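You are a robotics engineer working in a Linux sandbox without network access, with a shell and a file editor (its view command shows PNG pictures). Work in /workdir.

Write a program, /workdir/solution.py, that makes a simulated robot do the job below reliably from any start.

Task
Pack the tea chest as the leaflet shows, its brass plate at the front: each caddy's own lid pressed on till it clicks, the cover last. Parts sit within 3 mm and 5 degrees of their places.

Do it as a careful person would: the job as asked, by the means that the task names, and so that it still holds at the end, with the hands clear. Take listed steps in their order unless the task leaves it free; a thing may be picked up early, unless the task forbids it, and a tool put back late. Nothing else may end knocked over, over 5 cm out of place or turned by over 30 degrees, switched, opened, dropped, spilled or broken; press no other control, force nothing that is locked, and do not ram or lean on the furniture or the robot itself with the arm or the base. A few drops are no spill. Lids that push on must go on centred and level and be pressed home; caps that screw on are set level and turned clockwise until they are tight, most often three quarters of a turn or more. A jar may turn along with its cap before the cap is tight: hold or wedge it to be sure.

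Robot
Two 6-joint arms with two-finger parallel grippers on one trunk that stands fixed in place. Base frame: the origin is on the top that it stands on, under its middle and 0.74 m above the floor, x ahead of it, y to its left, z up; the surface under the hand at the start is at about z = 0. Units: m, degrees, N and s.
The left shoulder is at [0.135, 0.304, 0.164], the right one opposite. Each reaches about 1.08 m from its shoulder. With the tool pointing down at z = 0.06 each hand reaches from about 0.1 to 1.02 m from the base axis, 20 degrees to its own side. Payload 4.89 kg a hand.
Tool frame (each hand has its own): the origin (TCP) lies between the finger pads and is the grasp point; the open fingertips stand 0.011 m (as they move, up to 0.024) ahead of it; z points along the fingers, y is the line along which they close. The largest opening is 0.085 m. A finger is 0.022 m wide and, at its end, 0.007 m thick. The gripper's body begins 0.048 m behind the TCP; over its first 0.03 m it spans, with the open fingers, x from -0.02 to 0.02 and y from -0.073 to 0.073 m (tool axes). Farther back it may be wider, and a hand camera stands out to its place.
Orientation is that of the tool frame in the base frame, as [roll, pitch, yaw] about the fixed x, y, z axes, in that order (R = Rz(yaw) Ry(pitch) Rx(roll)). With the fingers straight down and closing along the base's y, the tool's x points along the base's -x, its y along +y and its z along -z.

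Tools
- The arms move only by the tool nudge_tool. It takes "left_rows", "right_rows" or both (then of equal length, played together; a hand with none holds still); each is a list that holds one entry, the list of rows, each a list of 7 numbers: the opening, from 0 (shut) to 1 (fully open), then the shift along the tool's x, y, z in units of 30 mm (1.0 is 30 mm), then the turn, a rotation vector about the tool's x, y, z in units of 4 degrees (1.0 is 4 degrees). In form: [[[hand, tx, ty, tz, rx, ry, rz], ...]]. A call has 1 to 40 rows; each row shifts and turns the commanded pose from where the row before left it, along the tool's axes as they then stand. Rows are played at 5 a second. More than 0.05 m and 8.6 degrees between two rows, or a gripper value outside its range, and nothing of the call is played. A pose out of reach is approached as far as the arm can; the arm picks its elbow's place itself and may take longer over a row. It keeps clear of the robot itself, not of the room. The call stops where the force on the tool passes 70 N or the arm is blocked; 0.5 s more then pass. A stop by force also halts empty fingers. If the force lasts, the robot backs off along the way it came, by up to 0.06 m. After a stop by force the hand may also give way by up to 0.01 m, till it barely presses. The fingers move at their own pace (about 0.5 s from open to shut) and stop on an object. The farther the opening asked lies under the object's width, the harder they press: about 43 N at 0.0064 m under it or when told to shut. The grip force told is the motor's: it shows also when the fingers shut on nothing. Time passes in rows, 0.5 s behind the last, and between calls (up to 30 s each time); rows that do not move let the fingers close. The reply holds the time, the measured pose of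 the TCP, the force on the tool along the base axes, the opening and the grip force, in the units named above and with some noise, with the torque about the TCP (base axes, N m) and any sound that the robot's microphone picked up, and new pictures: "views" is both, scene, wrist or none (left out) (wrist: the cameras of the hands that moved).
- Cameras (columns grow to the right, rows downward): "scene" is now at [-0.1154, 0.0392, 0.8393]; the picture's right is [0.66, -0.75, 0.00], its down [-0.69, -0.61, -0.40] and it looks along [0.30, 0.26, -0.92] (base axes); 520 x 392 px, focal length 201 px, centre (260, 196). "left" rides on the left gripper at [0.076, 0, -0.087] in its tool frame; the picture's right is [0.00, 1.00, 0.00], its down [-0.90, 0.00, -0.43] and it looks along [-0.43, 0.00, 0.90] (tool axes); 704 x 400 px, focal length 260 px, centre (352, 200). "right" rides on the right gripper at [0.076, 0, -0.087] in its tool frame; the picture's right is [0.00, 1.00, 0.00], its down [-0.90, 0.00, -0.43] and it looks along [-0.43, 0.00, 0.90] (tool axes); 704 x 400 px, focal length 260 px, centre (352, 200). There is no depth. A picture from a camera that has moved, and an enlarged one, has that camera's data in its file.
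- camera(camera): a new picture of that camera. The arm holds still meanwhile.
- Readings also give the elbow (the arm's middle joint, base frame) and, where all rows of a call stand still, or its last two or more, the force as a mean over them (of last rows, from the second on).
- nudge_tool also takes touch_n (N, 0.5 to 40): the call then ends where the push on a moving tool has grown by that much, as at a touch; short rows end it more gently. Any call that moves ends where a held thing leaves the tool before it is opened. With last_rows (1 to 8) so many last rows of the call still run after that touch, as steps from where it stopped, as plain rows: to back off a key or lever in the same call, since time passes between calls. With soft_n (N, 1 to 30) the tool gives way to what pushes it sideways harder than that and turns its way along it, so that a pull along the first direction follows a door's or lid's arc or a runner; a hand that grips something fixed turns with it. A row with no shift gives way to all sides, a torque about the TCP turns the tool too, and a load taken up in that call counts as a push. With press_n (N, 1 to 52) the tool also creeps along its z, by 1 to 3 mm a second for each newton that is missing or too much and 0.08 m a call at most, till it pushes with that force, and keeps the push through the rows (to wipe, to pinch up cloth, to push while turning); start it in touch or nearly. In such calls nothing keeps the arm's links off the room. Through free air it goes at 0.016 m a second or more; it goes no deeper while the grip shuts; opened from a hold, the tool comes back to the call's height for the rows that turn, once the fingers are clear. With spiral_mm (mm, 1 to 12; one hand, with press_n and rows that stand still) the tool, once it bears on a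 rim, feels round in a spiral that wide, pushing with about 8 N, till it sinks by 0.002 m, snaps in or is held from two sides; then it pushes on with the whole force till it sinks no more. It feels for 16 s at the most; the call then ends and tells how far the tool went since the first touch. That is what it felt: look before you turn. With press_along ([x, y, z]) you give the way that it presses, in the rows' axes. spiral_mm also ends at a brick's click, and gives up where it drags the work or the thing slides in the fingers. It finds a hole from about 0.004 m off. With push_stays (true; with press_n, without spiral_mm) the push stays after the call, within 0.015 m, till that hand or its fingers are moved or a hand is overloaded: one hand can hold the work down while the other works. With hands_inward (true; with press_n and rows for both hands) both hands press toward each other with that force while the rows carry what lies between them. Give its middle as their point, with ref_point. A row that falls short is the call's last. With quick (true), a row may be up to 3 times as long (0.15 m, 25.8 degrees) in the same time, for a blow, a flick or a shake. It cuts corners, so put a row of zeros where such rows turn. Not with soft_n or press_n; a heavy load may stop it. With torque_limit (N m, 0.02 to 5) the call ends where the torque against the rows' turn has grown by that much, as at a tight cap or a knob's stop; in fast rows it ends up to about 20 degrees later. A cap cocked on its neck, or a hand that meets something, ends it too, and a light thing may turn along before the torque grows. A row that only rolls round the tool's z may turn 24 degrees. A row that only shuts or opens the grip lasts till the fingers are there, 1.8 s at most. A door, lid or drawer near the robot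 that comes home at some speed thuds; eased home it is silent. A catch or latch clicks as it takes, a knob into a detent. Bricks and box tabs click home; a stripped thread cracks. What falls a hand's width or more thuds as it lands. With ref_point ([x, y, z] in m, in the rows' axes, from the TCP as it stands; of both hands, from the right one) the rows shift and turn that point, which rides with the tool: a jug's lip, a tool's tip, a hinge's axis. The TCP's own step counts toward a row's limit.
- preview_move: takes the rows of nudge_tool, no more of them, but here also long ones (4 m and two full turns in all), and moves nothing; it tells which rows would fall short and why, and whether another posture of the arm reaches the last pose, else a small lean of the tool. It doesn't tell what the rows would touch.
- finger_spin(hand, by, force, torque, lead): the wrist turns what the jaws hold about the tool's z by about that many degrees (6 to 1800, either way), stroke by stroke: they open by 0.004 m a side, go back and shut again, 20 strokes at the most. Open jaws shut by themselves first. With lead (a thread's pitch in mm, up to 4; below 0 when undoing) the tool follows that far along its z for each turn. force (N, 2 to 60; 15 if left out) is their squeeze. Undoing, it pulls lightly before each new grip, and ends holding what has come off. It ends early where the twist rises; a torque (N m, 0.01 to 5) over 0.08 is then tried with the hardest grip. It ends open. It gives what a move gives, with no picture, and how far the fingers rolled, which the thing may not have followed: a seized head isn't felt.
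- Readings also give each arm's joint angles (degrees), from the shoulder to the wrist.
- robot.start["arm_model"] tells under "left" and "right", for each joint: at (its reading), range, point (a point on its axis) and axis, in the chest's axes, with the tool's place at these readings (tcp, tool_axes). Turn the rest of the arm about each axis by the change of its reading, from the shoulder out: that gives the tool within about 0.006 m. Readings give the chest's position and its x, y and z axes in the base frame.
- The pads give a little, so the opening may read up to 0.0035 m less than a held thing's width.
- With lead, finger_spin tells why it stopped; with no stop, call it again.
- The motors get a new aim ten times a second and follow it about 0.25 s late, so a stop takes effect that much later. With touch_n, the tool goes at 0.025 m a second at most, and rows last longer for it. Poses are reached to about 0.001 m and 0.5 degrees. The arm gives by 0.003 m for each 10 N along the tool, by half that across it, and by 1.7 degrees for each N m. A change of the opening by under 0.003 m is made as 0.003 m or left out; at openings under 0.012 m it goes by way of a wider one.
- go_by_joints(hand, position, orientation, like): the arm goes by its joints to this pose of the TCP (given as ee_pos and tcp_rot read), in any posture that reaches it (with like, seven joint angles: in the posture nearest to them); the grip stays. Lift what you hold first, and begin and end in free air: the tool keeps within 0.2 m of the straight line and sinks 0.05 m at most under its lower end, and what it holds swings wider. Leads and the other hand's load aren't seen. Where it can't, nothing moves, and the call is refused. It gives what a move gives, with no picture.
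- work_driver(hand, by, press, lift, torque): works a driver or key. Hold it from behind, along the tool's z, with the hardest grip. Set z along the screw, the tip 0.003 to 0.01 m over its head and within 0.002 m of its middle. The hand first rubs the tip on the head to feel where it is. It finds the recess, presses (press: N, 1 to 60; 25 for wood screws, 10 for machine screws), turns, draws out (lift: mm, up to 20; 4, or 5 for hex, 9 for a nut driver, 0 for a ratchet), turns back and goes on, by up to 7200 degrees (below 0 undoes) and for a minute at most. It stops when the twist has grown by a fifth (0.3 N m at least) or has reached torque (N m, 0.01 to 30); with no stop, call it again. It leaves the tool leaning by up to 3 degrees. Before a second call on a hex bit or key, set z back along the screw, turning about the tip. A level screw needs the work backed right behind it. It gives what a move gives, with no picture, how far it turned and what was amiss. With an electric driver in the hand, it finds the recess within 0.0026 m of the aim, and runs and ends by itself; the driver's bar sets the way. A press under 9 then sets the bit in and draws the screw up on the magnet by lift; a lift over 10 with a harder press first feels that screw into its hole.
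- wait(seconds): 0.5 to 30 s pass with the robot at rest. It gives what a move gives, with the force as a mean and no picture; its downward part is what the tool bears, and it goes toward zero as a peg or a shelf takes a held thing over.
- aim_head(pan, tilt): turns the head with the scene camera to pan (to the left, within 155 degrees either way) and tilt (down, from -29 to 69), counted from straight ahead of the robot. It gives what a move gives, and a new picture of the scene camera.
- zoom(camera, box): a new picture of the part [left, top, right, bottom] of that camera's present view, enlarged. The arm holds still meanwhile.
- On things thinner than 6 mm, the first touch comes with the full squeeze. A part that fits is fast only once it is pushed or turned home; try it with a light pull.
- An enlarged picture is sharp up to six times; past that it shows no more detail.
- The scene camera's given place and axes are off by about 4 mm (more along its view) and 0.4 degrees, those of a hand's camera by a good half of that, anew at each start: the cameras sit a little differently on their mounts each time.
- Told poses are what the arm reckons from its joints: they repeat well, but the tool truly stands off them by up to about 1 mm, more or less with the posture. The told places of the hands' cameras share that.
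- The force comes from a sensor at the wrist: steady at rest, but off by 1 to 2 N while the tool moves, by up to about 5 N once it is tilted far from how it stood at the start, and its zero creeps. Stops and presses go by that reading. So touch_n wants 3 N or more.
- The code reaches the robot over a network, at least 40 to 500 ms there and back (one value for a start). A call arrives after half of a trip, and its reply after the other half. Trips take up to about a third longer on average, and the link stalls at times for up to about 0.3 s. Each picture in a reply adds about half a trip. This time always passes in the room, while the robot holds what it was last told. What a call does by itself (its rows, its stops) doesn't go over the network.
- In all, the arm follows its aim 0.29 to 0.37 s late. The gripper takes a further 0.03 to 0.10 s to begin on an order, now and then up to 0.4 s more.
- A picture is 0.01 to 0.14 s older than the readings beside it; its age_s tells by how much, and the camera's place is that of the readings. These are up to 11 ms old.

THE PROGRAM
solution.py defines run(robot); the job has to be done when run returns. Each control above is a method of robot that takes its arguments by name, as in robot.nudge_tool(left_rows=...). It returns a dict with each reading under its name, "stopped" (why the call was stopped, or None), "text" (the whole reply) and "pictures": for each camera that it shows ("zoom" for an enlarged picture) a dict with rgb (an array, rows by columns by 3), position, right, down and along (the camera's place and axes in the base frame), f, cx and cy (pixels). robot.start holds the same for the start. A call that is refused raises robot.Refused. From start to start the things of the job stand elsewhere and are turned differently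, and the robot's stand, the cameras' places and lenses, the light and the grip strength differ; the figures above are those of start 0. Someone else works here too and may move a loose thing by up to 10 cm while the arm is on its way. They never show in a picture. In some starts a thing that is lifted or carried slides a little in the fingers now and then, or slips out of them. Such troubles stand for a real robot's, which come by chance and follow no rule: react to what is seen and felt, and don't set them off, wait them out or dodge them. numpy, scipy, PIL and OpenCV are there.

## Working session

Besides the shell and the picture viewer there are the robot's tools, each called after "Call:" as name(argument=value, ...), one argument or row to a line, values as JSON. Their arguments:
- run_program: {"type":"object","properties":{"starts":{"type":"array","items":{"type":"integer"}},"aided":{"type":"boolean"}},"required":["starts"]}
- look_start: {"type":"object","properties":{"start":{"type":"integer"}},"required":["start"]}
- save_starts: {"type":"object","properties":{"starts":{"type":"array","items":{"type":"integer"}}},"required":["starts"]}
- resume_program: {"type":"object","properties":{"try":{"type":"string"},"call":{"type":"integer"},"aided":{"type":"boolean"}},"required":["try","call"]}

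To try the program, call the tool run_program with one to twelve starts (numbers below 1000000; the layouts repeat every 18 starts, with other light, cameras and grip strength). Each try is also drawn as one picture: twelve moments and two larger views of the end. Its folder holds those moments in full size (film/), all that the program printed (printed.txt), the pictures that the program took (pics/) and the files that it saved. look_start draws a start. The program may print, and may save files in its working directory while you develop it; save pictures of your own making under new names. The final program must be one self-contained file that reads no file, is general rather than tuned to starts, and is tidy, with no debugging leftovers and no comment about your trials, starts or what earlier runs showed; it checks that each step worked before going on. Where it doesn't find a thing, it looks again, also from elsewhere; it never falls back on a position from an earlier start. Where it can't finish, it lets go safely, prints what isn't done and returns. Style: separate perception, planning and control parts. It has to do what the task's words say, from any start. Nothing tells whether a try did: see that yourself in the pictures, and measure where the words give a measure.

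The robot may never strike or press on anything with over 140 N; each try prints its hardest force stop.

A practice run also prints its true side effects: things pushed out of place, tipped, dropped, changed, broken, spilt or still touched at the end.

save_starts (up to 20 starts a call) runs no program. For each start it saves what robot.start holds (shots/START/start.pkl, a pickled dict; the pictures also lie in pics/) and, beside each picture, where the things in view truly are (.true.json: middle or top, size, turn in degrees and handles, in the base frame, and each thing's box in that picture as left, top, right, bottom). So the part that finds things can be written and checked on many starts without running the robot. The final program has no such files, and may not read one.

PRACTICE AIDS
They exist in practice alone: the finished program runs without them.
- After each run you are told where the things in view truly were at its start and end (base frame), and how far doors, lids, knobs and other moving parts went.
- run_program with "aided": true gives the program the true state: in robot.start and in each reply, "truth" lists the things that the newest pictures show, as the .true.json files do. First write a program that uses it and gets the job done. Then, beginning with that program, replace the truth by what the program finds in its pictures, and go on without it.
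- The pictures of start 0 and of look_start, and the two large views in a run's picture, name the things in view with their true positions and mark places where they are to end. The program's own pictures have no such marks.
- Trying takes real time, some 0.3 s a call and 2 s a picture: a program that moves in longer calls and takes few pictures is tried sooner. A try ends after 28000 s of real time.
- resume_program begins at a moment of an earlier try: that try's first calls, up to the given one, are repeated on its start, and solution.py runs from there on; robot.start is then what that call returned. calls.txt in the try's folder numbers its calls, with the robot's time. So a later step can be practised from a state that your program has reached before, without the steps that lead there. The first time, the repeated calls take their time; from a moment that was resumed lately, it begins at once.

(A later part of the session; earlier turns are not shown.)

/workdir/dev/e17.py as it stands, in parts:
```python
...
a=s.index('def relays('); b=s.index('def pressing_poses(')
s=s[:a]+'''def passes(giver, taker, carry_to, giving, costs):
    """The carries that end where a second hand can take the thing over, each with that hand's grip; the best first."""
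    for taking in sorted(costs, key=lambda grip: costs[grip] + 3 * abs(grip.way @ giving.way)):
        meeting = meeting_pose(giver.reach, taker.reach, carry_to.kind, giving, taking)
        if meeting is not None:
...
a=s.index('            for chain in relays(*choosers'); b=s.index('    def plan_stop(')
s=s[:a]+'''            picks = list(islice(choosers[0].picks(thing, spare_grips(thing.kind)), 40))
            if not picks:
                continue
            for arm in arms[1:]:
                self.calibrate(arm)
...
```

Call:
run_program(
  starts=[1050,1051,1052,1053,1054,1055,1056,1057,1058,1059,1060,1061],
)

```text
start 1050: the program ran to its end; ended at 859 s after 670 calls; force stops 0; side effects: none; picture: runs/067_start1050/film.png
truly, at the start (base frame, m): long divider middle [0.287, 0.22, 0.026], turned -90.0 degrees; short divider middle [0.247, 0.22, 0.026], turned -90.0 degrees; short divider middle [0.207, 0.22, 0.026], turned -90.0 degrees; green tea caddy middle [0.29, -0.244, 0.03], turned -85.0 degrees; red tea caddy middle [0.067, -0.197, 0.03], turned -17.0 degrees; yellow tea caddy middle [0.281, -0.16, 0.03], turned -80.0 degrees; blue tea caddy middle [0.115, -0.113, 0.03], turned -102.0 degrees; white tea caddy middle [0.198, -0.363, 0.03], turned -65.0 degrees; black tea caddy middle [0.167, -0.228, 0.03], turned -115.0 degrees; chest cover middle [0.374, 0.201, 0.037], turned -90.0 degrees; green caddy lid middle [0.396, -0.34, 0.008], turned -120.0 degrees; red caddy lid middle [0.372, -0.176, 0.008], turned -83.0 degrees; yellow caddy lid middle [0.412, -0.1, 0.008], turned -90.0 degrees; blue caddy lid middle [0.444, -0.254, 0.008], turned -64.0 degrees; white caddy lid middle [0.447, -0.18, 0.008],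 turned -90.0 degrees; black caddy lid middle [0.423, -0.02, 0.008], turned 164.0 degrees
truly, at the end (base frame, m): long divider middle [0.286, -0.014, 0.03], turned 90.0 degrees; short divider middle [0.285, 0.015, 0.03], turned 180.0 degrees; short divider middle [0.286, -0.043, 0.03], turned -180.0 degrees; green tea caddy middle [0.314, 0.043, 0.038], turned -90.0 degrees; red tea caddy middle [0.315, -0.016, 0.038], turned -90.0 degrees; yellow tea caddy middle [0.316, -0.073, 0.038], turned -90.0 degrees; blue tea caddy middle [0.256, 0.044, 0.038], turned -90.0 degrees; white tea caddy middle [0.257, -0.015, 0.038], turned -90.0 degrees; black tea caddy middle [0.257, -0.073, 0.038], turned -90.0 degrees; chest cover middle [0.285, -0.015, 0.071], turned -90.0 degrees; green caddy lid middle [0.314, 0.043, 0.066], turned -165.0 degrees; red caddy lid middle [0.315, -0.016, 0.066], turned -128.0 degrees; yellow caddy lid middle [0.316, -0.073, 0.066], turned -135.0 degrees; blue caddy lid middle [0.256, 0.044, 0.066], turned -154.0 degrees; white caddy lid middle [0.257, -0.015, 0.066], turned -135.0 degrees; black caddy lid middle [0.257, -0.073, 0.066], turned 119.0 degrees
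The tea chest is packed.

start 1051: the program ran to its end; ended at 1072 s after 740 calls; force stops 0; side effects: none; picture: runs/067_start1051/film.png
truly, at the start (base frame, m): long divider middle [0.287, 0.67, 0.026], turned -90.0 degrees; short divider middle [0.247, 0.67, 0.026], turned -90.0 degrees; short divider middle [0.207, 0.67, 0.026], turned -90.0 degrees; green tea caddy middle [0.302, 0.204, 0.03], turned -95.0 degrees; red tea caddy middle [0.091, 0.168, 0.03], turned -69.0 degrees; yellow tea caddy middle [0.298, 0.285, 0.03], turned -81.0 degrees; blue tea caddy middle [0.156, 0.3, 0.03], turned -79.0 degrees; white tea caddy middle [0.266, 0.124, 0.03], turned -54.0 degrees; black tea caddy middle [0.188, 0.172, 0.03], turned -88.0 degrees; chest cover middle [0.385, 0.643, 0.037], turned -90.0 degrees; green caddy lid middle [0.442, 0.133, 0.008], turned -92.0 degrees; red caddy lid middle [0.375, 0.285, 0.008], turned -8.0 degrees; yellow caddy lid middle [0.408, 0.355, 0.008], turned 92.0 degrees; blue caddy lid middle [0.392, 0.203, 0.008], turned -90.0 degrees; white caddy lid middle [0.448, 0.271, 0.008], turned -96.0 degrees; black caddy lid middle [0.405, 0.43, 0.008], turned -111.0 degrees
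truly, at the end (base frame, m): long divider middle [0.289, 0.434, 0.03], turned 91.0 degrees; short divider middle [0.288, 0.463, 0.03], turned -179.0 degrees; short divider middle [0.29, 0.405, 0.03], turned -180.0 degrees; green tea caddy middle [0.318, 0.492, 0.038], turned -90.0 degrees; red tea caddy middle [0.318, 0.434, 0.038], turned -90.0 degrees; yellow tea caddy middle [0.318, 0.377, 0.038], turned -90.0 degrees; blue tea caddy middle [0.26, 0.492, 0.038], turned -90.0 degrees; white tea caddy middle [0.26, 0.434, 0.038], turned -90.0 degrees; black tea caddy middle [0.261, 0.376, 0.038], turned -90.0 degrees; chest cover middle [0.289, 0.434, 0.071], turned -90.0 degrees; green caddy lid middle [0.318, 0.492, 0.066], turned -136.0 degrees; red caddy lid middle [0.318, 0.434, 0.066], turned -53.0 degrees; yellow caddy lid middle [0.318, 0.377, 0.066], turned 93.0 degrees; blue caddy lid middle [0.26, 0.492, 0.066], turned -44.0 degrees; white caddy lid middle [0.26, 0.434, 0.066], turned -141.0 degrees; black caddy lid middle [0.261, 0.376, 0.066], turned -155.0 degrees
blue caddy: the blue caddy was not where it had been
The tea chest is packed.

start 1052: the program ran to its end; ended at 876 s after 676 calls; force stops 0; side effects: none; picture: runs/067_start1052/film.png
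truly, at the start (base frame, m): long divider middle [0.337, 0.27, 0.026], turned -90.0 degrees; short divider middle [0.297, 0.27, 0.026], turned -90.0 degrees; short divider middle [0.257, 0.27, 0.026], turned -90.0 degrees; green tea caddy middle [0.332, -0.21, 0.03], turned -92.0 degrees; red tea caddy middle [0.135, -0.248, 0.03], turned -58.0 degrees; yellow tea caddy middle [0.334, -0.122, 0.03], turned -94.0 degrees; blue tea caddy middle [0.16, 0.001, 0.03], turned -124.0 degrees; white tea caddy middle [0.34, -0.317, 0.03], turned -63.0 degrees; black tea caddy middle [0.248, -0.238, 0.03], turned -98.0 degrees; chest cover middle [0.436, 0.259, 0.037], turned -93.0 degrees; green caddy lid middle [0.488, -0.223, 0.008], turned -86.0 degrees; red caddy lid middle [0.407, -0.119, 0.008], turned -91.0 degrees; yellow caddy lid middle [0.458, -0.054, 0.008], turned -92.0 degrees; blue caddy lid middle [0.405, -0.207, 0.008], turned -81.0 degrees; white caddy lid middle [0.476, -0.123, 0.008], turned -78.0 degrees; black caddy lid middle [0.47, 0.088, 0.008], turned 22.0 degrees
truly, at the end (base frame, m): long divider middle [0.334, 0.036, 0.03], turned -90.0 degrees; short divider middle [0.334, 0.066, 0.03], turned 180.0 degrees; short divider middle [0.334, 0.007, 0.03], turned -180.0 degrees; green tea caddy middle [0.364, 0.096, 0.038], turned -90.0 degrees; red tea caddy middle [0.364, 0.037, 0.038], turned -90.0 degrees; yellow tea caddy middle [0.364, -0.021, 0.038], turned -90.0 degrees; blue tea caddy middle [0.306, 0.095, 0.038], turned -90.0 degrees; white tea caddy middle [0.305, 0.037, 0.038], turned -90.0 degrees; chest cover middle [0.334, 0.036, 0.071], turned -90.0 degrees; green caddy lid middle [0.364, 0.096, 0.066], turned -41.0 degrees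; red caddy lid middle [0.364, 0.037, 0.066], turned -92.0 degrees; yellow caddy lid middle [0.364, -0.021, 0.066], turned -2.0 degrees; blue caddy lid middle [0.306, 0.095, 0.066], turned -125.0 degrees; white caddy lid middle [0.305, 0.037, 0.066], turned -33.0 degrees; black caddy lid middle [0.306, -0.022, 0.066], turned 67.0 degrees; tea chest middle [0.334, 0.037, 0.021], turned -90.0 degrees
white caddy: the fingers did not close on it
The tea chest is packed.

start 1053: the program ran to its end; ended at 883 s after 655 calls; force stops 0; side effects: none; picture: runs/067_start1053/film.png
truly, at the start (base frame, m): long divider middle [0.337, 0.67, 0.026], turned -90.0 degrees; short divider middle [0.297, 0.67, 0.026], turned -90.0 degrees; short divider middle [0.257, 0.67, 0.026], turned -90.0 degrees; green tea caddy middle [0.337, 0.2, 0.03], turned -90.0 degrees; red tea caddy middle [0.177, 0.161, 0.03], turned -86.0 degrees; yellow tea caddy middle [0.332, 0.289, 0.03], turned -90.0 degrees; blue tea caddy middle [0.21, 0.306, 0.03], turned -76.0 degrees; white tea caddy middle [0.276, 0.099, 0.03], turned -80.0 degrees; black tea caddy middle [0.254, 0.2, 0.03], turned -90.0 degrees; chest cover middle [0.431, 0.669, 0.037], turned -96.0 degrees; green caddy lid middle [0.495, 0.105, 0.008], turned -105.0 degrees; red caddy lid middle [0.429, 0.284, 0.008], turned -96.0 degrees; yellow caddy lid middle [0.449, 0.364, 0.008], turned -96.0 degrees; blue caddy lid middle [0.431, 0.189, 0.008], turned -76.0 degrees; white caddy lid middle [0.511, 0.242, 0.008], turned -112.0 degrees; black caddy lid middle [0.45, 0.43, 0.008], turned -90.0 degrees
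truly, at the end (base frame, m): long divider middle [0.34, 0.435, 0.03], turned -90.0 degrees; short divider middle [0.34, 0.464, 0.03], turned 180.0 degrees; short divider middle [0.34, 0.406, 0.03], turned 180.0 degrees; green tea caddy middle [0.369, 0.493, 0.038], turned -91.0 degrees; red tea caddy middle [0.369, 0.435, 0.038], turned -91.0 degrees; yellow tea caddy middle [0.369, 0.376, 0.038], turned -91.0 degrees; blue tea caddy middle [0.311, 0.494, 0.038], turned -89.0 degrees; white tea caddy middle [0.312, 0.436, 0.038], turned -90.0 degrees; black tea caddy middle [0.311, 0.377, 0.038], turned -91.0 degrees; chest cover middle [0.34, 0.435, 0.071], turned -90.0 degrees; green caddy lid middle [0.369, 0.493, 0.066], turned -60.0 degrees; red caddy lid middle [0.369, 0.435, 0.066], turned -52.0 degrees; yellow caddy lid middle [0.369, 0.376, 0.066], turned -6.0 degrees; blue caddy lid middle [0.311, 0.494, 0.066], turned -32.0 degrees; white caddy lid middle [0.312, 0.436, 0.066], turned -67.0 degrees; black caddy lid middle [0.311, 0.377, 0.066], turned -46.0 degrees
The tea chest is packed.

start 1054: the program ran to its end; ended at 1005 s after 763 calls; force stops 0; side effects: none; picture: runs/067_start1054/film.png
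truly, at the start (base frame, m): long divider middle [0.287, 0.22, 0.026], turned -90.0 degrees; short divider middle [0.247, 0.22, 0.026], turned -90.0 degrees; short divider middle [0.207, 0.22, 0.026], turned -90.0 degrees; green tea caddy middle [0.296, -0.259, 0.03], turned -90.0 degrees; red tea caddy middle [0.075, -0.249, 0.03], turned -75.0 degrees; yellow tea caddy middle [0.28, -0.161, 0.03], turned -83.0 degrees; blue tea caddy middle [0.159, -0.075, 0.03], turned -105.0 degrees; white tea caddy middle [0.203, -0.335, 0.03], turned -67.0 degrees; black tea caddy middle [0.211, -0.24, 0.03], turned -115.0 degrees; chest cover middle [0.389, 0.218, 0.037], turned -85.0 degrees; green caddy lid middle [0.367, -0.349, 0.008], turned -105.0 degrees; red caddy lid middle [0.373, -0.179, 0.008], turned -87.0 degrees; yellow caddy lid middle [0.436, -0.107, 0.008], turned -72.0 degrees; blue caddy lid middle [0.397, -0.259, 0.008], turned -79.0 degrees; white caddy lid middle [0.447, -0.18, 0.008], turned -90.0 degrees; black caddy lid middle [0.42, 0.04, 0.008], turned -106.0 degrees
truly, at the end (base frame, m): long divider middle [0.286, -0.016, 0.03], turned -90.0 degrees; short divider middle [0.286, 0.013, 0.03], turned 180.0 degrees; short divider middle [0.286, -0.045, 0.03], turned -180.0 degrees; green tea caddy middle [0.315, 0.042, 0.038], turned -90.0 degrees; red tea caddy middle [0.316, -0.016, 0.038], turned -90.0 degrees; yellow tea caddy middle [0.315, -0.074, 0.038], turned -91.0 degrees; blue tea caddy middle [0.257, 0.042, 0.038], turned -91.0 degrees; white tea caddy middle [0.258, -0.016, 0.038], turned -90.0 degrees; chest cover middle [0.286, -0.015, 0.071], turned -90.0 degrees; green caddy lid middle [0.315, 0.042, 0.066], turned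 -60.0 degrees; red caddy lid middle [0.316, -0.016, 0.066], turned -102.0 degrees; yellow caddy lid middle [0.315, -0.074, 0.066], turned -72.0 degrees; blue caddy lid middle [0.257, 0.042, 0.066], turned -36.0 degrees; white caddy lid middle [0.258, -0.016, 0.066], turned -45.0 degrees; black caddy lid middle [0.257, -0.074, 0.066], turned -61.0 degrees; tea chest middle [0.286, -0.016, 0.021], turned -90.0 degrees
yellow caddy: the left arm stopped: stopped in row 2 (left hand): the held thing left the tool; the commanded pose is now the measured one
yellow caddy: the yellow caddy was not seen in the hand
The tea chest is packed.

start 1055: the program ran to its end; ended at 1373 s after 936 calls; force stops 0; side effects: none; picture: runs/067_start1055/film.png
truly, at the start (base frame, m): long divider middle [0.337, 0.27, 0.026], turned -90.0 degrees; short divider middle [0.297, 0.27, 0.026], turned -90.0 degrees; short divider middle [0.257, 0.27, 0.026], turned -90.0 degrees; green tea caddy middle [0.332, -0.205, 0.03], turned -180.0 degrees; red tea caddy middle [0.143, -0.246, 0.03], turned -75.0 degrees; yellow tea caddy middle [0.34, -0.12, 0.03], turned -88.0 degrees; blue tea caddy middle [0.176, -0.071, 0.03], turned -70.0 degrees; white tea caddy middle [0.245, -0.295, 0.03], turned -102.0 degrees; black tea caddy middle [0.197, -0.15, 0.03], turned -66.0 degrees; chest cover middle [0.424, 0.285, 0.037], turned -89.0 degrees; green caddy lid middle [0.422, -0.302, 0.008], turned 176.0 degrees; red caddy lid middle [0.409, -0.129, 0.008], turned -99.0 degrees; yellow caddy lid middle [0.459, -0.039, 0.008], turned -83.0 degrees; blue caddy lid middle [0.441, -0.228, 0.008], turned -94.0 degrees; white caddy lid middle [0.478, -0.157, 0.008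], turned 178.0 degrees; black caddy lid middle [0.461, 0.08, 0.008], turned -101.0 degrees
truly, at the end (base frame, m): long divider middle [0.337, 0.037, 0.03], turned -90.0 degrees; short divider middle [0.337, 0.065, 0.03], turned 0.0 degrees; short divider middle [0.337, 0.007, 0.03], turned -180.0 degrees; green tea caddy middle [0.366, 0.095, 0.038], turned -89.0 degrees; red tea caddy middle [0.365, 0.036, 0.038], turned -90.0 degrees; yellow tea caddy middle [0.367, -0.021, 0.038], turned -91.0 degrees; blue tea caddy middle [0.307, 0.094, 0.038], turned -90.0 degrees; white tea caddy middle [0.309, 0.037, 0.038], turned -89.0 degrees; black tea caddy middle [0.309, -0.021, 0.038], turned -89.0 degrees; chest cover middle [0.337, 0.036, 0.071], turned -90.0 degrees; green caddy lid middle [0.366, 0.095, 0.066], turned 131.0 degrees; red caddy lid middle [0.365, 0.036, 0.066], turned -143.0 degrees; yellow caddy lid middle [0.367, -0.021, 0.066], turned -128.0 degrees; blue caddy lid middle [0.307, 0.094, 0.066], turned -140.0 degrees; white caddy lid middle [0.309, 0.037, 0.066], turned 133.0 degrees; black caddy lid middle [0.309, -0.021, 0.066], turned -146.0 degrees
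second short divider: the left arm stopped: stopped in row 8 (left hand): the held thing left the tool; the commanded pose is now the measured one
yellow caddy: the left arm stopped: stopped in row 5 (left hand): the held thing left the tool; the commanded pose is now the measured one
black caddy: the left arm stopped: stopped in row 5 (left hand): the held thing left the tool; the commanded pose is now the measured one
The tea chest is packed.

start 1056: the program ran to its end; ended at 844 s after 647 calls; force stops 0; side effects: none; picture: runs/067_start1056/film.png
truly, at the start (base frame, m): long divider middle [0.337, 0.27, 0.026], turned -90.0 degrees; short divider middle [0.297, 0.27, 0.026], turned -90.0 degrees; short divider middle [0.257, 0.27, 0.026], turned -90.0 degrees; green tea caddy middle [0.328, -0.194, 0.03], turned -91.0 degrees; red tea caddy middle [0.151, -0.239, 0.03], turned -124.0 degrees; yellow tea caddy middle [0.342, -0.121, 0.03], turned -92.0 degrees; blue tea caddy middle [0.182, -0.013, 0.03], turned -124.0 degrees; white tea caddy middle [0.31, -0.308, 0.03], turned -109.0 degrees; black tea caddy middle [0.243, -0.124, 0.03], turned -126.0 degrees; chest cover middle [0.435, 0.262, 0.037], turned -95.0 degrees; green caddy lid middle [0.431, -0.322, 0.008], turned 70.0 degrees; red caddy lid middle [0.409, -0.13, 0.008], turned -90.0 degrees; yellow caddy lid middle [0.482, -0.055, 0.008], turned -119.0 degrees; blue caddy lid middle [0.469, -0.214, 0.008], turned -73.0 degrees; white caddy lid middle [0.484, -0.134, 0.008], turned -89.0 degrees; black caddy lid middle [0.457, 0.056, 0.008], turned -127.0 degrees
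truly, at the end (base frame, m): long divider middle [0.337, 0.035, 0.03], turned -89.0 degrees; short divider middle [0.337, 0.064, 0.03], turned 0.0 degrees; short divider middle [0.338, 0.006, 0.03], turned 0.0 degrees; green tea caddy middle [0.366, 0.094, 0.038], turned -90.0 degrees; red tea caddy middle [0.366, 0.036, 0.038], turned -90.0 degrees; yellow tea caddy middle [0.368, -0.022, 0.038], turned -90.0 degrees; blue tea caddy middle [0.308, 0.093, 0.038], turned -89.0 degrees; white tea caddy middle [0.309, 0.036, 0.038], turned -88.0 degrees; black tea caddy middle [0.309, -0.023, 0.038], turned -90.0 degrees; chest cover middle [0.337, 0.035, 0.071], turned -90.0 degrees; green caddy lid middle [0.366, 0.094, 0.066], turned 26.0 degrees; red caddy lid middle [0.366, 0.036, 0.066], turned -135.0 degrees; yellow caddy lid middle [0.368, -0.022, 0.066], turned 151.0 degrees; blue caddy lid middle [0.308, 0.093, 0.066], turned -116.0 degrees; white caddy lid middle [0.309, 0.036, 0.066], turned -133.0 degrees; black caddy lid middle [0.309, -0.023, 0.066], turned -171.0 degrees
blue caddy: the blue caddy was not where it had been
The tea chest is packed.

start 1057: the program ran to its end; ended at 1092 s after 757 calls; force stops 0; side effects: none; picture: runs/067_start1057/film.png
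truly, at the start (base frame, m): long divider middle [0.287, 0.67, 0.026], turned -90.0 degrees; short divider middle [0.247, 0.67, 0.026], turned -90.0 degrees; short divider middle [0.207, 0.67, 0.026], turned -90.0 degrees; green tea caddy middle [0.297, 0.205, 0.03], turned -85.0 degrees; red tea caddy middle [0.129, 0.237, 0.03], turned -77.0 degrees; yellow tea caddy middle [0.298, 0.293, 0.03], turned -80.0 degrees; blue tea caddy middle [0.207, 0.266, 0.03], turned -92.0 degrees; white tea caddy middle [0.214, 0.084, 0.03], turned -101.0 degrees; black tea caddy middle [0.21, 0.181, 0.03], turned -80.0 degrees; chest cover middle [0.407, 0.68, 0.037], turned -90.0 degrees; green caddy lid middle [0.362, 0.125, 0.008], turned -96.0 degrees; red caddy lid middle [0.372, 0.283, 0.008], turned -83.0 degrees; yellow caddy lid middle [0.417, 0.356, 0.008], turned -82.0 degrees; blue caddy lid middle [0.429, 0.175, 0.008], turned -92.0 degrees; white caddy lid middle [0.442, 0.279, 0.008], turned -91.0 degrees; black caddy lid middle [0.404, 0.476, 0.008], turned -86.0 degrees
truly, at the end (base frame, m): long divider middle [0.29, 0.437, 0.03], turned -90.0 degrees; short divider middle [0.29, 0.466, 0.03], turned -180.0 degrees; short divider middle [0.29, 0.408, 0.03], turned -180.0 degrees; green tea caddy middle [0.318, 0.494, 0.038], turned -90.0 degrees; red tea caddy middle [0.32, 0.437, 0.038], turned -91.0 degrees; yellow tea caddy middle [0.32, 0.379, 0.038], turned -90.0 degrees; blue tea caddy middle [0.261, 0.495, 0.038], turned -90.0 degrees; black tea caddy middle [0.261, 0.379, 0.038], turned -90.0 degrees; chest cover middle [0.289, 0.436, 0.071], turned -90.0 degrees; green caddy lid middle [0.318, 0.494, 0.066], turned -51.0 degrees; red caddy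 lid middle [0.32, 0.437, 0.066], turned -38.0 degrees; yellow caddy lid middle [0.32, 0.379, 0.066], turned -126.0 degrees; blue caddy lid middle [0.261, 0.495, 0.066], turned -137.0 degrees; white caddy lid middle [0.26, 0.435, 0.066], turned -136.0 degrees; black caddy lid middle [0.261, 0.379, 0.066], turned -129.0 degrees; tea chest middle [0.289, 0.437, 0.021], turned -90.0 degrees
The tea chest is packed.

start 1058: the program ran to its end; ended at 974 s after 660 calls; force stops 0; side effects: none; picture: runs/067_start1058/film.png
truly, at the start (base frame, m): long divider middle [0.337, 0.27, 0.026], turned -90.0 degrees; short divider middle [0.297, 0.27, 0.026], turned -90.0 degrees; short divider middle [0.257, 0.27, 0.026], turned -90.0 degrees; green tea caddy middle [0.332, -0.2, 0.03], turned -92.0 degrees; red tea caddy middle [0.26, -0.316, 0.03], turned -71.0 degrees; yellow tea caddy middle [0.218, -0.007, 0.03], turned -71.0 degrees; blue tea caddy middle [0.212, -0.099, 0.03], turned -93.0 degrees; white tea caddy middle [0.343, -0.295, 0.03], turned -85.0 degrees; black tea caddy middle [0.207, -0.216, 0.03], turned -78.0 degrees; chest cover middle [0.447, 0.267, 0.037], turned -78.0 degrees; green caddy lid middle [0.505, -0.203, 0.008], turned -88.0 degrees; red caddy lid middle [0.341, -0.127, 0.008], turned -92.0 degrees; yellow caddy lid middle [0.492, -0.042, 0.008], turned -81.0 degrees; blue caddy lid middle [0.413, -0.11, 0.008], turned -68.0 degrees; white caddy lid middle [0.422, -0.206, 0.008], turned -88.0 degrees; black caddy lid middle [0.49, 0.033, 0.008], turned -67.0 degrees
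truly, at the end (base frame, m): long divider middle [0.338, 0.037, 0.03], turned -91.0 degrees; short divider middle [0.338, 0.066, 0.03], turned 0.0 degrees; short divider middle [0.337, 0.008, 0.03], turned 180.0 degrees; green tea caddy middle [0.367, 0.095, 0.038], turned -91.0 degrees; red tea caddy middle [0.367, 0.036, 0.038], turned -92.0 degrees; yellow tea caddy middle [0.367, -0.021, 0.038], turned -91.0 degrees; blue tea caddy middle [0.309, 0.095, 0.038], turned -91.0 degrees; white tea caddy middle [0.309, 0.037, 0.038], turned -91.0 degrees; black tea caddy middle [0.309, -0.021, 0.038], turned -92.0 degrees; chest cover middle [0.337, 0.037, 0.071], turned -90.0 degrees; green caddy lid middle [0.367, 0.095, 0.066], turned -43.0 degrees; red caddy lid middle [0.367, 0.036, 0.066], turned -48.0 degrees; yellow caddy lid middle [0.367, -0.021, 0.066], turned -36.0 degrees; blue caddy lid middle [0.309, 0.095, 0.066], turned 22.0 degrees; white caddy lid middle [0.309, 0.037, 0.066], turned -44.0 degrees; black caddy lid middle [0.309, -0.021, 0.066], turned -23.0 degrees
The tea chest is packed.

start 1059: the program ran to its end; ended at 862 s after 742 calls; force stops 0; side effects: none; picture: runs/067_start1059/film.png
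truly, at the start (base frame, m): long divider middle [0.337, 0.27, 0.026], turned -90.0 degrees; short divider middle [0.297, 0.27, 0.026], turned -90.0 degrees; short divider middle [0.257, 0.27, 0.026], turned -90.0 degrees; green tea caddy middle [0.347, -0.2, 0.03], turned -93.0 degrees; red tea caddy middle [0.25, -0.319, 0.03], turned 167.0 degrees; yellow tea caddy middle [0.336, -0.11, 0.03], turned -78.0 degrees; blue tea caddy middle [0.225, -0.125, 0.03], turned -56.0 degrees; white tea caddy middle [0.34, -0.282, 0.03], turned 57.0 degrees; black tea caddy middle [0.147, -0.066, 0.03], turned -96.0 degrees; chest cover middle [0.433, 0.262, 0.037], turned -86.0 degrees; green caddy lid middle [0.454, -0.277, 0.008], turned -83.0 degrees; red caddy lid middle [0.406, -0.117, 0.008], turned -91.0 degrees; yellow caddy lid middle [0.498, -0.046, 0.008], turned -102.0 degrees; blue caddy lid middle [0.426, -0.191, 0.008], turned -99.0 degrees; white caddy lid middle [0.502, -0.162, 0.008], turned -90.0 degrees; black caddy lid middle [0.493, 0.087, 0.008], turned -82.0 degrees
truly, at the end (base frame, m): long divider middle [0.337, 0.035, 0.03], turned -90.0 degrees; short divider middle [0.336, 0.064, 0.03], turned 180.0 degrees; short divider middle [0.336, 0.006, 0.03], turned -180.0 degrees; green tea caddy middle [0.366, 0.094, 0.038], turned -91.0 degrees; red tea caddy middle [0.366, 0.035, 0.038], turned -89.0 degrees; yellow tea caddy middle [0.365, -0.022, 0.038], turned -90.0 degrees; blue tea caddy middle [0.308, 0.094, 0.038], turned -91.0 degrees; white tea caddy middle [0.307, 0.036, 0.038], turned -90.0 degrees; chest cover middle [0.336, 0.036, 0.071], turned -90.0 degrees; green caddy lid middle [0.366, 0.094, 0.066], turned -33.0 degrees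; red caddy lid middle [0.366, 0.035, 0.066], turned -90.0 degrees; yellow caddy lid middle [0.365, -0.022, 0.066], turned -58.0 degrees; blue caddy lid middle [0.308, 0.094, 0.066], turned -57.0 degrees; white caddy lid middle [0.307, 0.036, 0.066], turned -46.0 degrees; black caddy lid middle [0.308, -0.023, 0.066], turned -38.0 degrees; tea chest middle [0.336, 0.035, 0.021], turned -90.0 degrees
cover: it caught on a rim
The tea chest is packed.

start 1060: the program ran to its end; ended at 964 s after 689 calls; force stops 0; side effects: none; picture: runs/067_start1060/film.png
truly, at the start (base frame, m): long divider middle [0.287, 0.22, 0.026], turned -90.0 degrees; short divider middle [0.247, 0.22, 0.026], turned -90.0 degrees; short divider middle [0.207, 0.22, 0.026], turned -90.0 degrees; green tea caddy middle [0.299, -0.256, 0.03], turned -84.0 degrees; red tea caddy middle [0.094, -0.239, 0.03], turned 127.0 degrees; yellow tea caddy middle [0.291, -0.187, 0.03], turned -94.0 degrees; blue tea caddy middle [0.128, -0.082, 0.03], turned -79.0 degrees; white tea caddy middle [0.254, -0.344, 0.03], turned -85.0 degrees; black tea caddy middle [0.18, -0.153, 0.03], turned -97.0 degrees; chest cover middle [0.376, 0.217, 0.037], turned -92.0 degrees; green caddy lid middle [0.444, -0.28, 0.008], turned -104.0 degrees; red caddy lid middle [0.38, -0.17, 0.008], turned -94.0 degrees; yellow caddy lid middle [0.45, -0.096, 0.008], turned -93.0 degrees; blue caddy lid middle [0.367, -0.25, 0.008], turned -90.0 degrees; white caddy lid middle [0.448, -0.177, 0.008], turned -85.0 degrees; black caddy lid middle [0.424, -0.028, 0.008], turned -82.0 degrees
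truly, at the end (base frame, m): long divider middle [0.289, -0.015, 0.03], turned 90.0 degrees; short divider middle [0.288, 0.014, 0.03], turned 0.0 degrees; short divider middle [0.289, -0.044, 0.03], turned 0.0 degrees; green tea caddy middle [0.318, 0.042, 0.038], turned -91.0 degrees; red tea caddy middle [0.319, -0.016, 0.038], turned -92.0 degrees; yellow tea caddy middle [0.318, -0.073, 0.038], turned -89.0 degrees; blue tea caddy middle [0.26, 0.041, 0.038], turned -90.0 degrees; white tea caddy middle [0.26, -0.016, 0.038], turned -90.0 degrees; black tea caddy middle [0.26, -0.075, 0.038], turned -90.0 degrees; chest cover middle [0.288, -0.015, 0.071], turned -90.0 degrees; green caddy lid middle [0.318, 0.042, 0.066], turned -149.0 degrees; red caddy lid middle [0.319, -0.016, 0.066], turned -50.0 degrees; yellow caddy lid middle [0.318, -0.073, 0.066], turned -93.0 degrees; blue caddy lid middle [0.26, 0.041, 0.066], turned -135.0 degrees; white caddy lid middle [0.26, -0.016, 0.066], turned -130.0 degrees; black caddy lid middle [0.26, -0.075, 0.066], turned -126.0 degrees
green caddy: the green caddy was not where it had been
The tea chest is packed.

start 1061: the program ran to its end; ended at 860 s after 692 calls; force stops 0; side effects: none; picture: runs/067_start1061/film.png
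truly, at the start (base frame, m): long divider middle [0.287, 0.22, 0.026], turned -90.0 degrees; short divider middle [0.247, 0.22, 0.026], turned -90.0 degrees; short divider middle [0.207, 0.22, 0.026], turned -90.0 degrees; green tea caddy middle [0.301, -0.261, 0.03], turned 4.0 degrees; red tea caddy middle [0.205, -0.319, 0.03], turned -90.0 degrees; yellow tea caddy middle [0.292, -0.153, 0.03], turned -100.0 degrees; blue tea caddy middle [0.119, -0.056, 0.03], turned -94.0 degrees; white tea caddy middle [0.275, -0.372, 0.03], turned -77.0 degrees; black tea caddy middle [0.137, -0.152, 0.03], turned -97.0 degrees; chest cover middle [0.409, 0.239, 0.037], turned -94.0 degrees; green caddy lid middle [0.4, -0.36, 0.008], turned -94.0 degrees; red caddy lid middle [0.367, -0.175, 0.008], turned -90.0 degrees; yellow caddy lid middle [0.405, -0.103, 0.008], turned -113.0 degrees; blue caddy lid middle [0.411, -0.263, 0.008], turned -95.0 degrees; white caddy lid middle [0.445, -0.19, 0.008], turned -99.0 degrees; black caddy lid middle [0.458, 0.013, 0.008], turned -91.0 degrees
truly, at the end (base frame, m): long divider middle [0.285, -0.017, 0.03], turned -90.0 degrees; short divider middle [0.285, 0.012, 0.03], turned -180.0 degrees; short divider middle [0.285, -0.046, 0.03], turned -180.0 degrees; green tea caddy middle [0.314, 0.041, 0.038], turned -90.0 degrees; red tea caddy middle [0.315, -0.017, 0.038], turned -90.0 degrees; yellow tea caddy middle [0.314, -0.075, 0.038], turned -89.0 degrees; blue tea caddy middle [0.257, 0.04, 0.038], turned -90.0 degrees; white tea caddy middle [0.256, -0.018, 0.038], turned -90.0 degrees; black tea caddy middle [0.257, -0.076, 0.038], turned -90.0 degrees; chest cover middle [0.285, -0.016, 0.071], turned -90.0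 degrees; green caddy lid middle [0.314, 0.041, 0.066], turned -139.0 degrees; red caddy lid middle [0.315, -0.017, 0.066], turned -135.0 degrees; yellow caddy lid middle [0.314, -0.075, 0.066], turned -157.0 degrees; blue caddy lid middle [0.257, 0.04, 0.066], turned -139.0 degrees; white caddy lid middle [0.256, -0.018, 0.066], turned -55.0 degrees; black caddy lid middle [0.257, -0.076, 0.066], turned -136.0 degrees
green caddy: the green caddy was not where it had been
The tea chest is packed.
```

```bash
cd /workdir && ls runs/067_start1055 | head -20 && cat > dev/t_final.py <<'EOF'
import numpy as np
# true end poses from the run reply (mm; turn in degrees): cover, long, short, short, 6 caddies (green red yellow blue white black)
# a caddy that was not listed is given by its lid's place, with no turn
D={
1050:[(285,-15,-90),(286,-14,90),(285,15,180),(286,-43,180),(314,43,-90),(315,-16,-90),(316,-73,-90),(256,44,-90),(257,-15,-90),(257,-73,-90)],
1051:[(289,434,-90),(289,434,91),(288,463,-179),(290,405,180),(318,492,-90),(318,434,-90),(318,377,-90),(260,492,-90),(260,434,-90),(261,376,-90)],
1052:[(334,37,-90),(334,36,-90),(334,66,180),(334,7,180),(364,96,-90),(364,37,-90),(364,-21,-90),(306,95,-90),(305,37,-90),(306,-22,None)],
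1053:[(340,435,-90),(340,435,-90),(340,464,180),(340,406,180),(369,493,-91),(369,435,-91),(369,376,-91),(311,494,-89),(312,436,-90),(311,377,-91)],
1054:[(286,-16,-90),(286,-16,-90),(286,13,180),(286,-45,180),(315,42,-90),(316,-16,-90),(315,-74,-91),(257,42,-91),(258,-16,-90),(257,-74,None)],
1055:[(337,36,-90),(337,37,-90),(337,65,0),(337,7,180),(366,95,-89),(365,36,-90),(367,-21,-91),(307,94,-90),(309,37,-89),(309,-21,-89)],
1056:[(337,35,-90),(337,35,-89),(337,64,0),(338,6,0),(366,94,-90),(366,36,-90),(368,-22,-90),(308,93,-89),(309,36,-88),(309,-23,-90)],
1057:[(289,437,-90),(290,437,-90),(290,466,180),(290,408,180),(318,494,-90),(320,437,-91),(320,379,-90),(261,495,-90),(260,435,None),(261,379,-90)],
1058:[(337,37,-90),(338,37,-91),(338,66,0),(337,8,180),(367,95,-91),(367,36,-92),(367,-21,-91),(309,95,-91),(309,37,-91),(309,-21,-92)],
1059:[(336,35,-90),(337,35,-90),(336,64,180),(336,6,180),(366,94,-91),(366,35,-89),(365,-22,-90),(308,94,-91),(307,36,-90),(308,-23,None)],
1060:[(288,-15,-90),(289,-15,90),(288,14,0),(289,-44,0),(318,42,-91),(319,-16,-92),(318,-73,-89),(260,41,-90),(260,-16,-90),(260,-75,-90)],
1061:[(285,-16,-90),(285,-17,-90),(285,12,180),(285,-46,180),(314,41,-90),(315,-17,-90),(314,-75,-89),(257,40,-90),(256,-18,-90),(257,-76,-90)],
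}
S=[(0,0,90,180),(0,29,0,180),(0,-29,0,180)]+[(x,y,-90,360) for x in (29,-29) for y in (58,0,-58)]
for s,r in D.items():
    c=r[0]; d=[];a=[]
    for p,q in zip(r[1:],S):
        d.append(np.hypot(p[0]-c[0]-q[0],p[1]-c[1]-q[1]))
        if p[2] is not None: a.append(abs((p[2]-q[2]+q[3]/2)%q[3]-q[3]/2))
    print(s,'worst mm %.1f'%max(d),'worst deg %.0f'%max(a))
EOF
python3 dev/t_final.py; for s in 1054 1055 1059; do echo == $s; cut -c1-200 runs/067_start$s/printed.txt; done; grep -n -i -E "start [0-9]|trial|debug|TODO|open\(|pickle|truth" solution.py | cut -c1-160
```

```text
calls.txt
film
film.png
pics
printed.txt
solution.py
1050 worst mm 2.0 worst deg 0
1051 worst mm 1.0 worst deg 1
1052 worst mm 1.4 worst deg 0
1053 worst mm 1.4 worst deg 1
1054 worst mm 1.0 worst deg 1
1055 worst mm 1.4 worst deg 1
1056 worst mm 2.2 worst deg 2
1057 worst mm 2.0 worst deg 1
1058 worst mm 1.4 worst deg 2
1059 worst mm 1.4 worst deg 1
1060 worst mm 2.2 worst deg 2
1061 worst mm 2.2 worst deg 1
== 1054
yellow caddy: the left arm stopped: stopped in row 2 (left hand): the held thing left the tool; the commanded pose is now the measured one
yellow caddy: the yellow caddy was not seen in the hand
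The tea chest is packed.
== 1055
second short divider: the left arm stopped: stopped in row 8 (left hand): the held thing left the tool; the commanded pose is now the measured one
yellow caddy: the left arm stopped: stopped in row 5 (left hand): the held thing left the tool; the commanded pose is now the measured one
black caddy: the left arm stopped: stopped in row 5 (left hand): the held thing left the tool; the commanded pose is now the measured one
The tea chest is packed.
== 1059
cover: it caught on a rim
The tea chest is packed.
523:    """The amounts of each free move that put most of the outlines on edges, by narrowing trials."""
532:        trials = np.vstack([best, best + width * chance.standard_normal((250 * len(best), len(best)))])
533:        columns = np.clip(np.rint(trials @ leverage.T).astype(int) + half, 0, 2 * half)
534:        best = trials[np.argmax(reward[rows, columns].mean(axis=1) - 0.004 * (trials ** 2).sum(axis=1))]
```

View /workdir/runs/067_start1055/film.png

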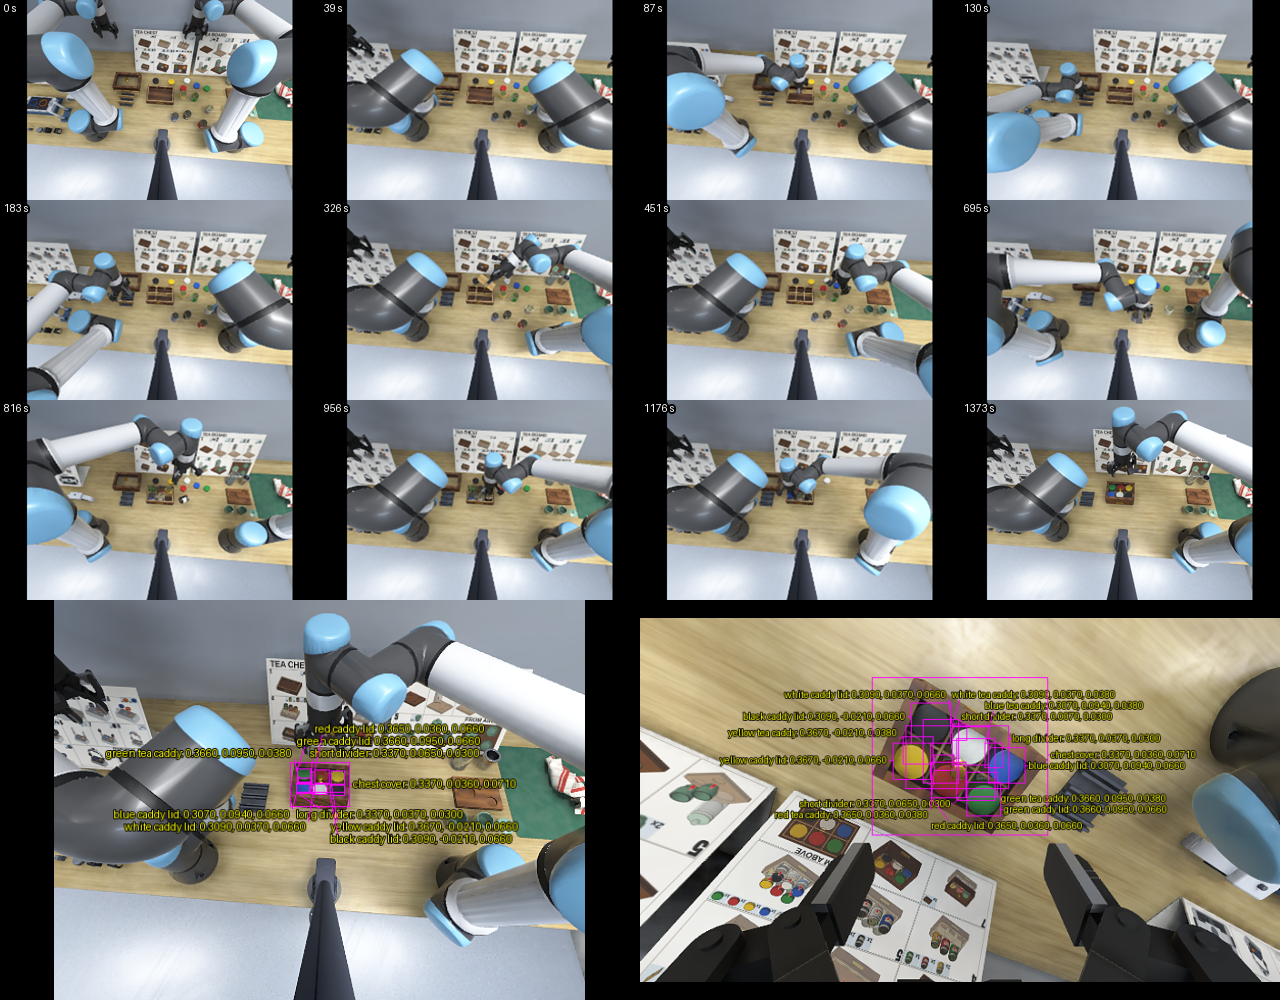

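```bash
cd /workdir && for s in $(seq 1050 1061); do cmp -s solution.py runs/067_start$s/solution.py && echo -n "same " || echo -n "DIFF "; done; echo; grep -n -E "^(import|from) " solution.py; grep -c -E "hook|mkresume|\.pkl" solution.py
```

```text
same same same same same same same same same same same same 
7:from dataclasses import dataclass, field, replace
8:from functools import cached_property, lru_cache
9:from itertools import combinations, islice, product
11:import cv2
12:import numpy as np
13:from numpy.linalg import inv, norm
14:from scipy.fft import fft2, ifft2
15:from scipy.ndimage import gaussian_filter, maximum_filter, maximum_filter1d, uniform_filter1d
16:from scipy.optimize import least_squares, linear_sum_assignment
17:from scipy.spatial.transform import Rotation
0
```

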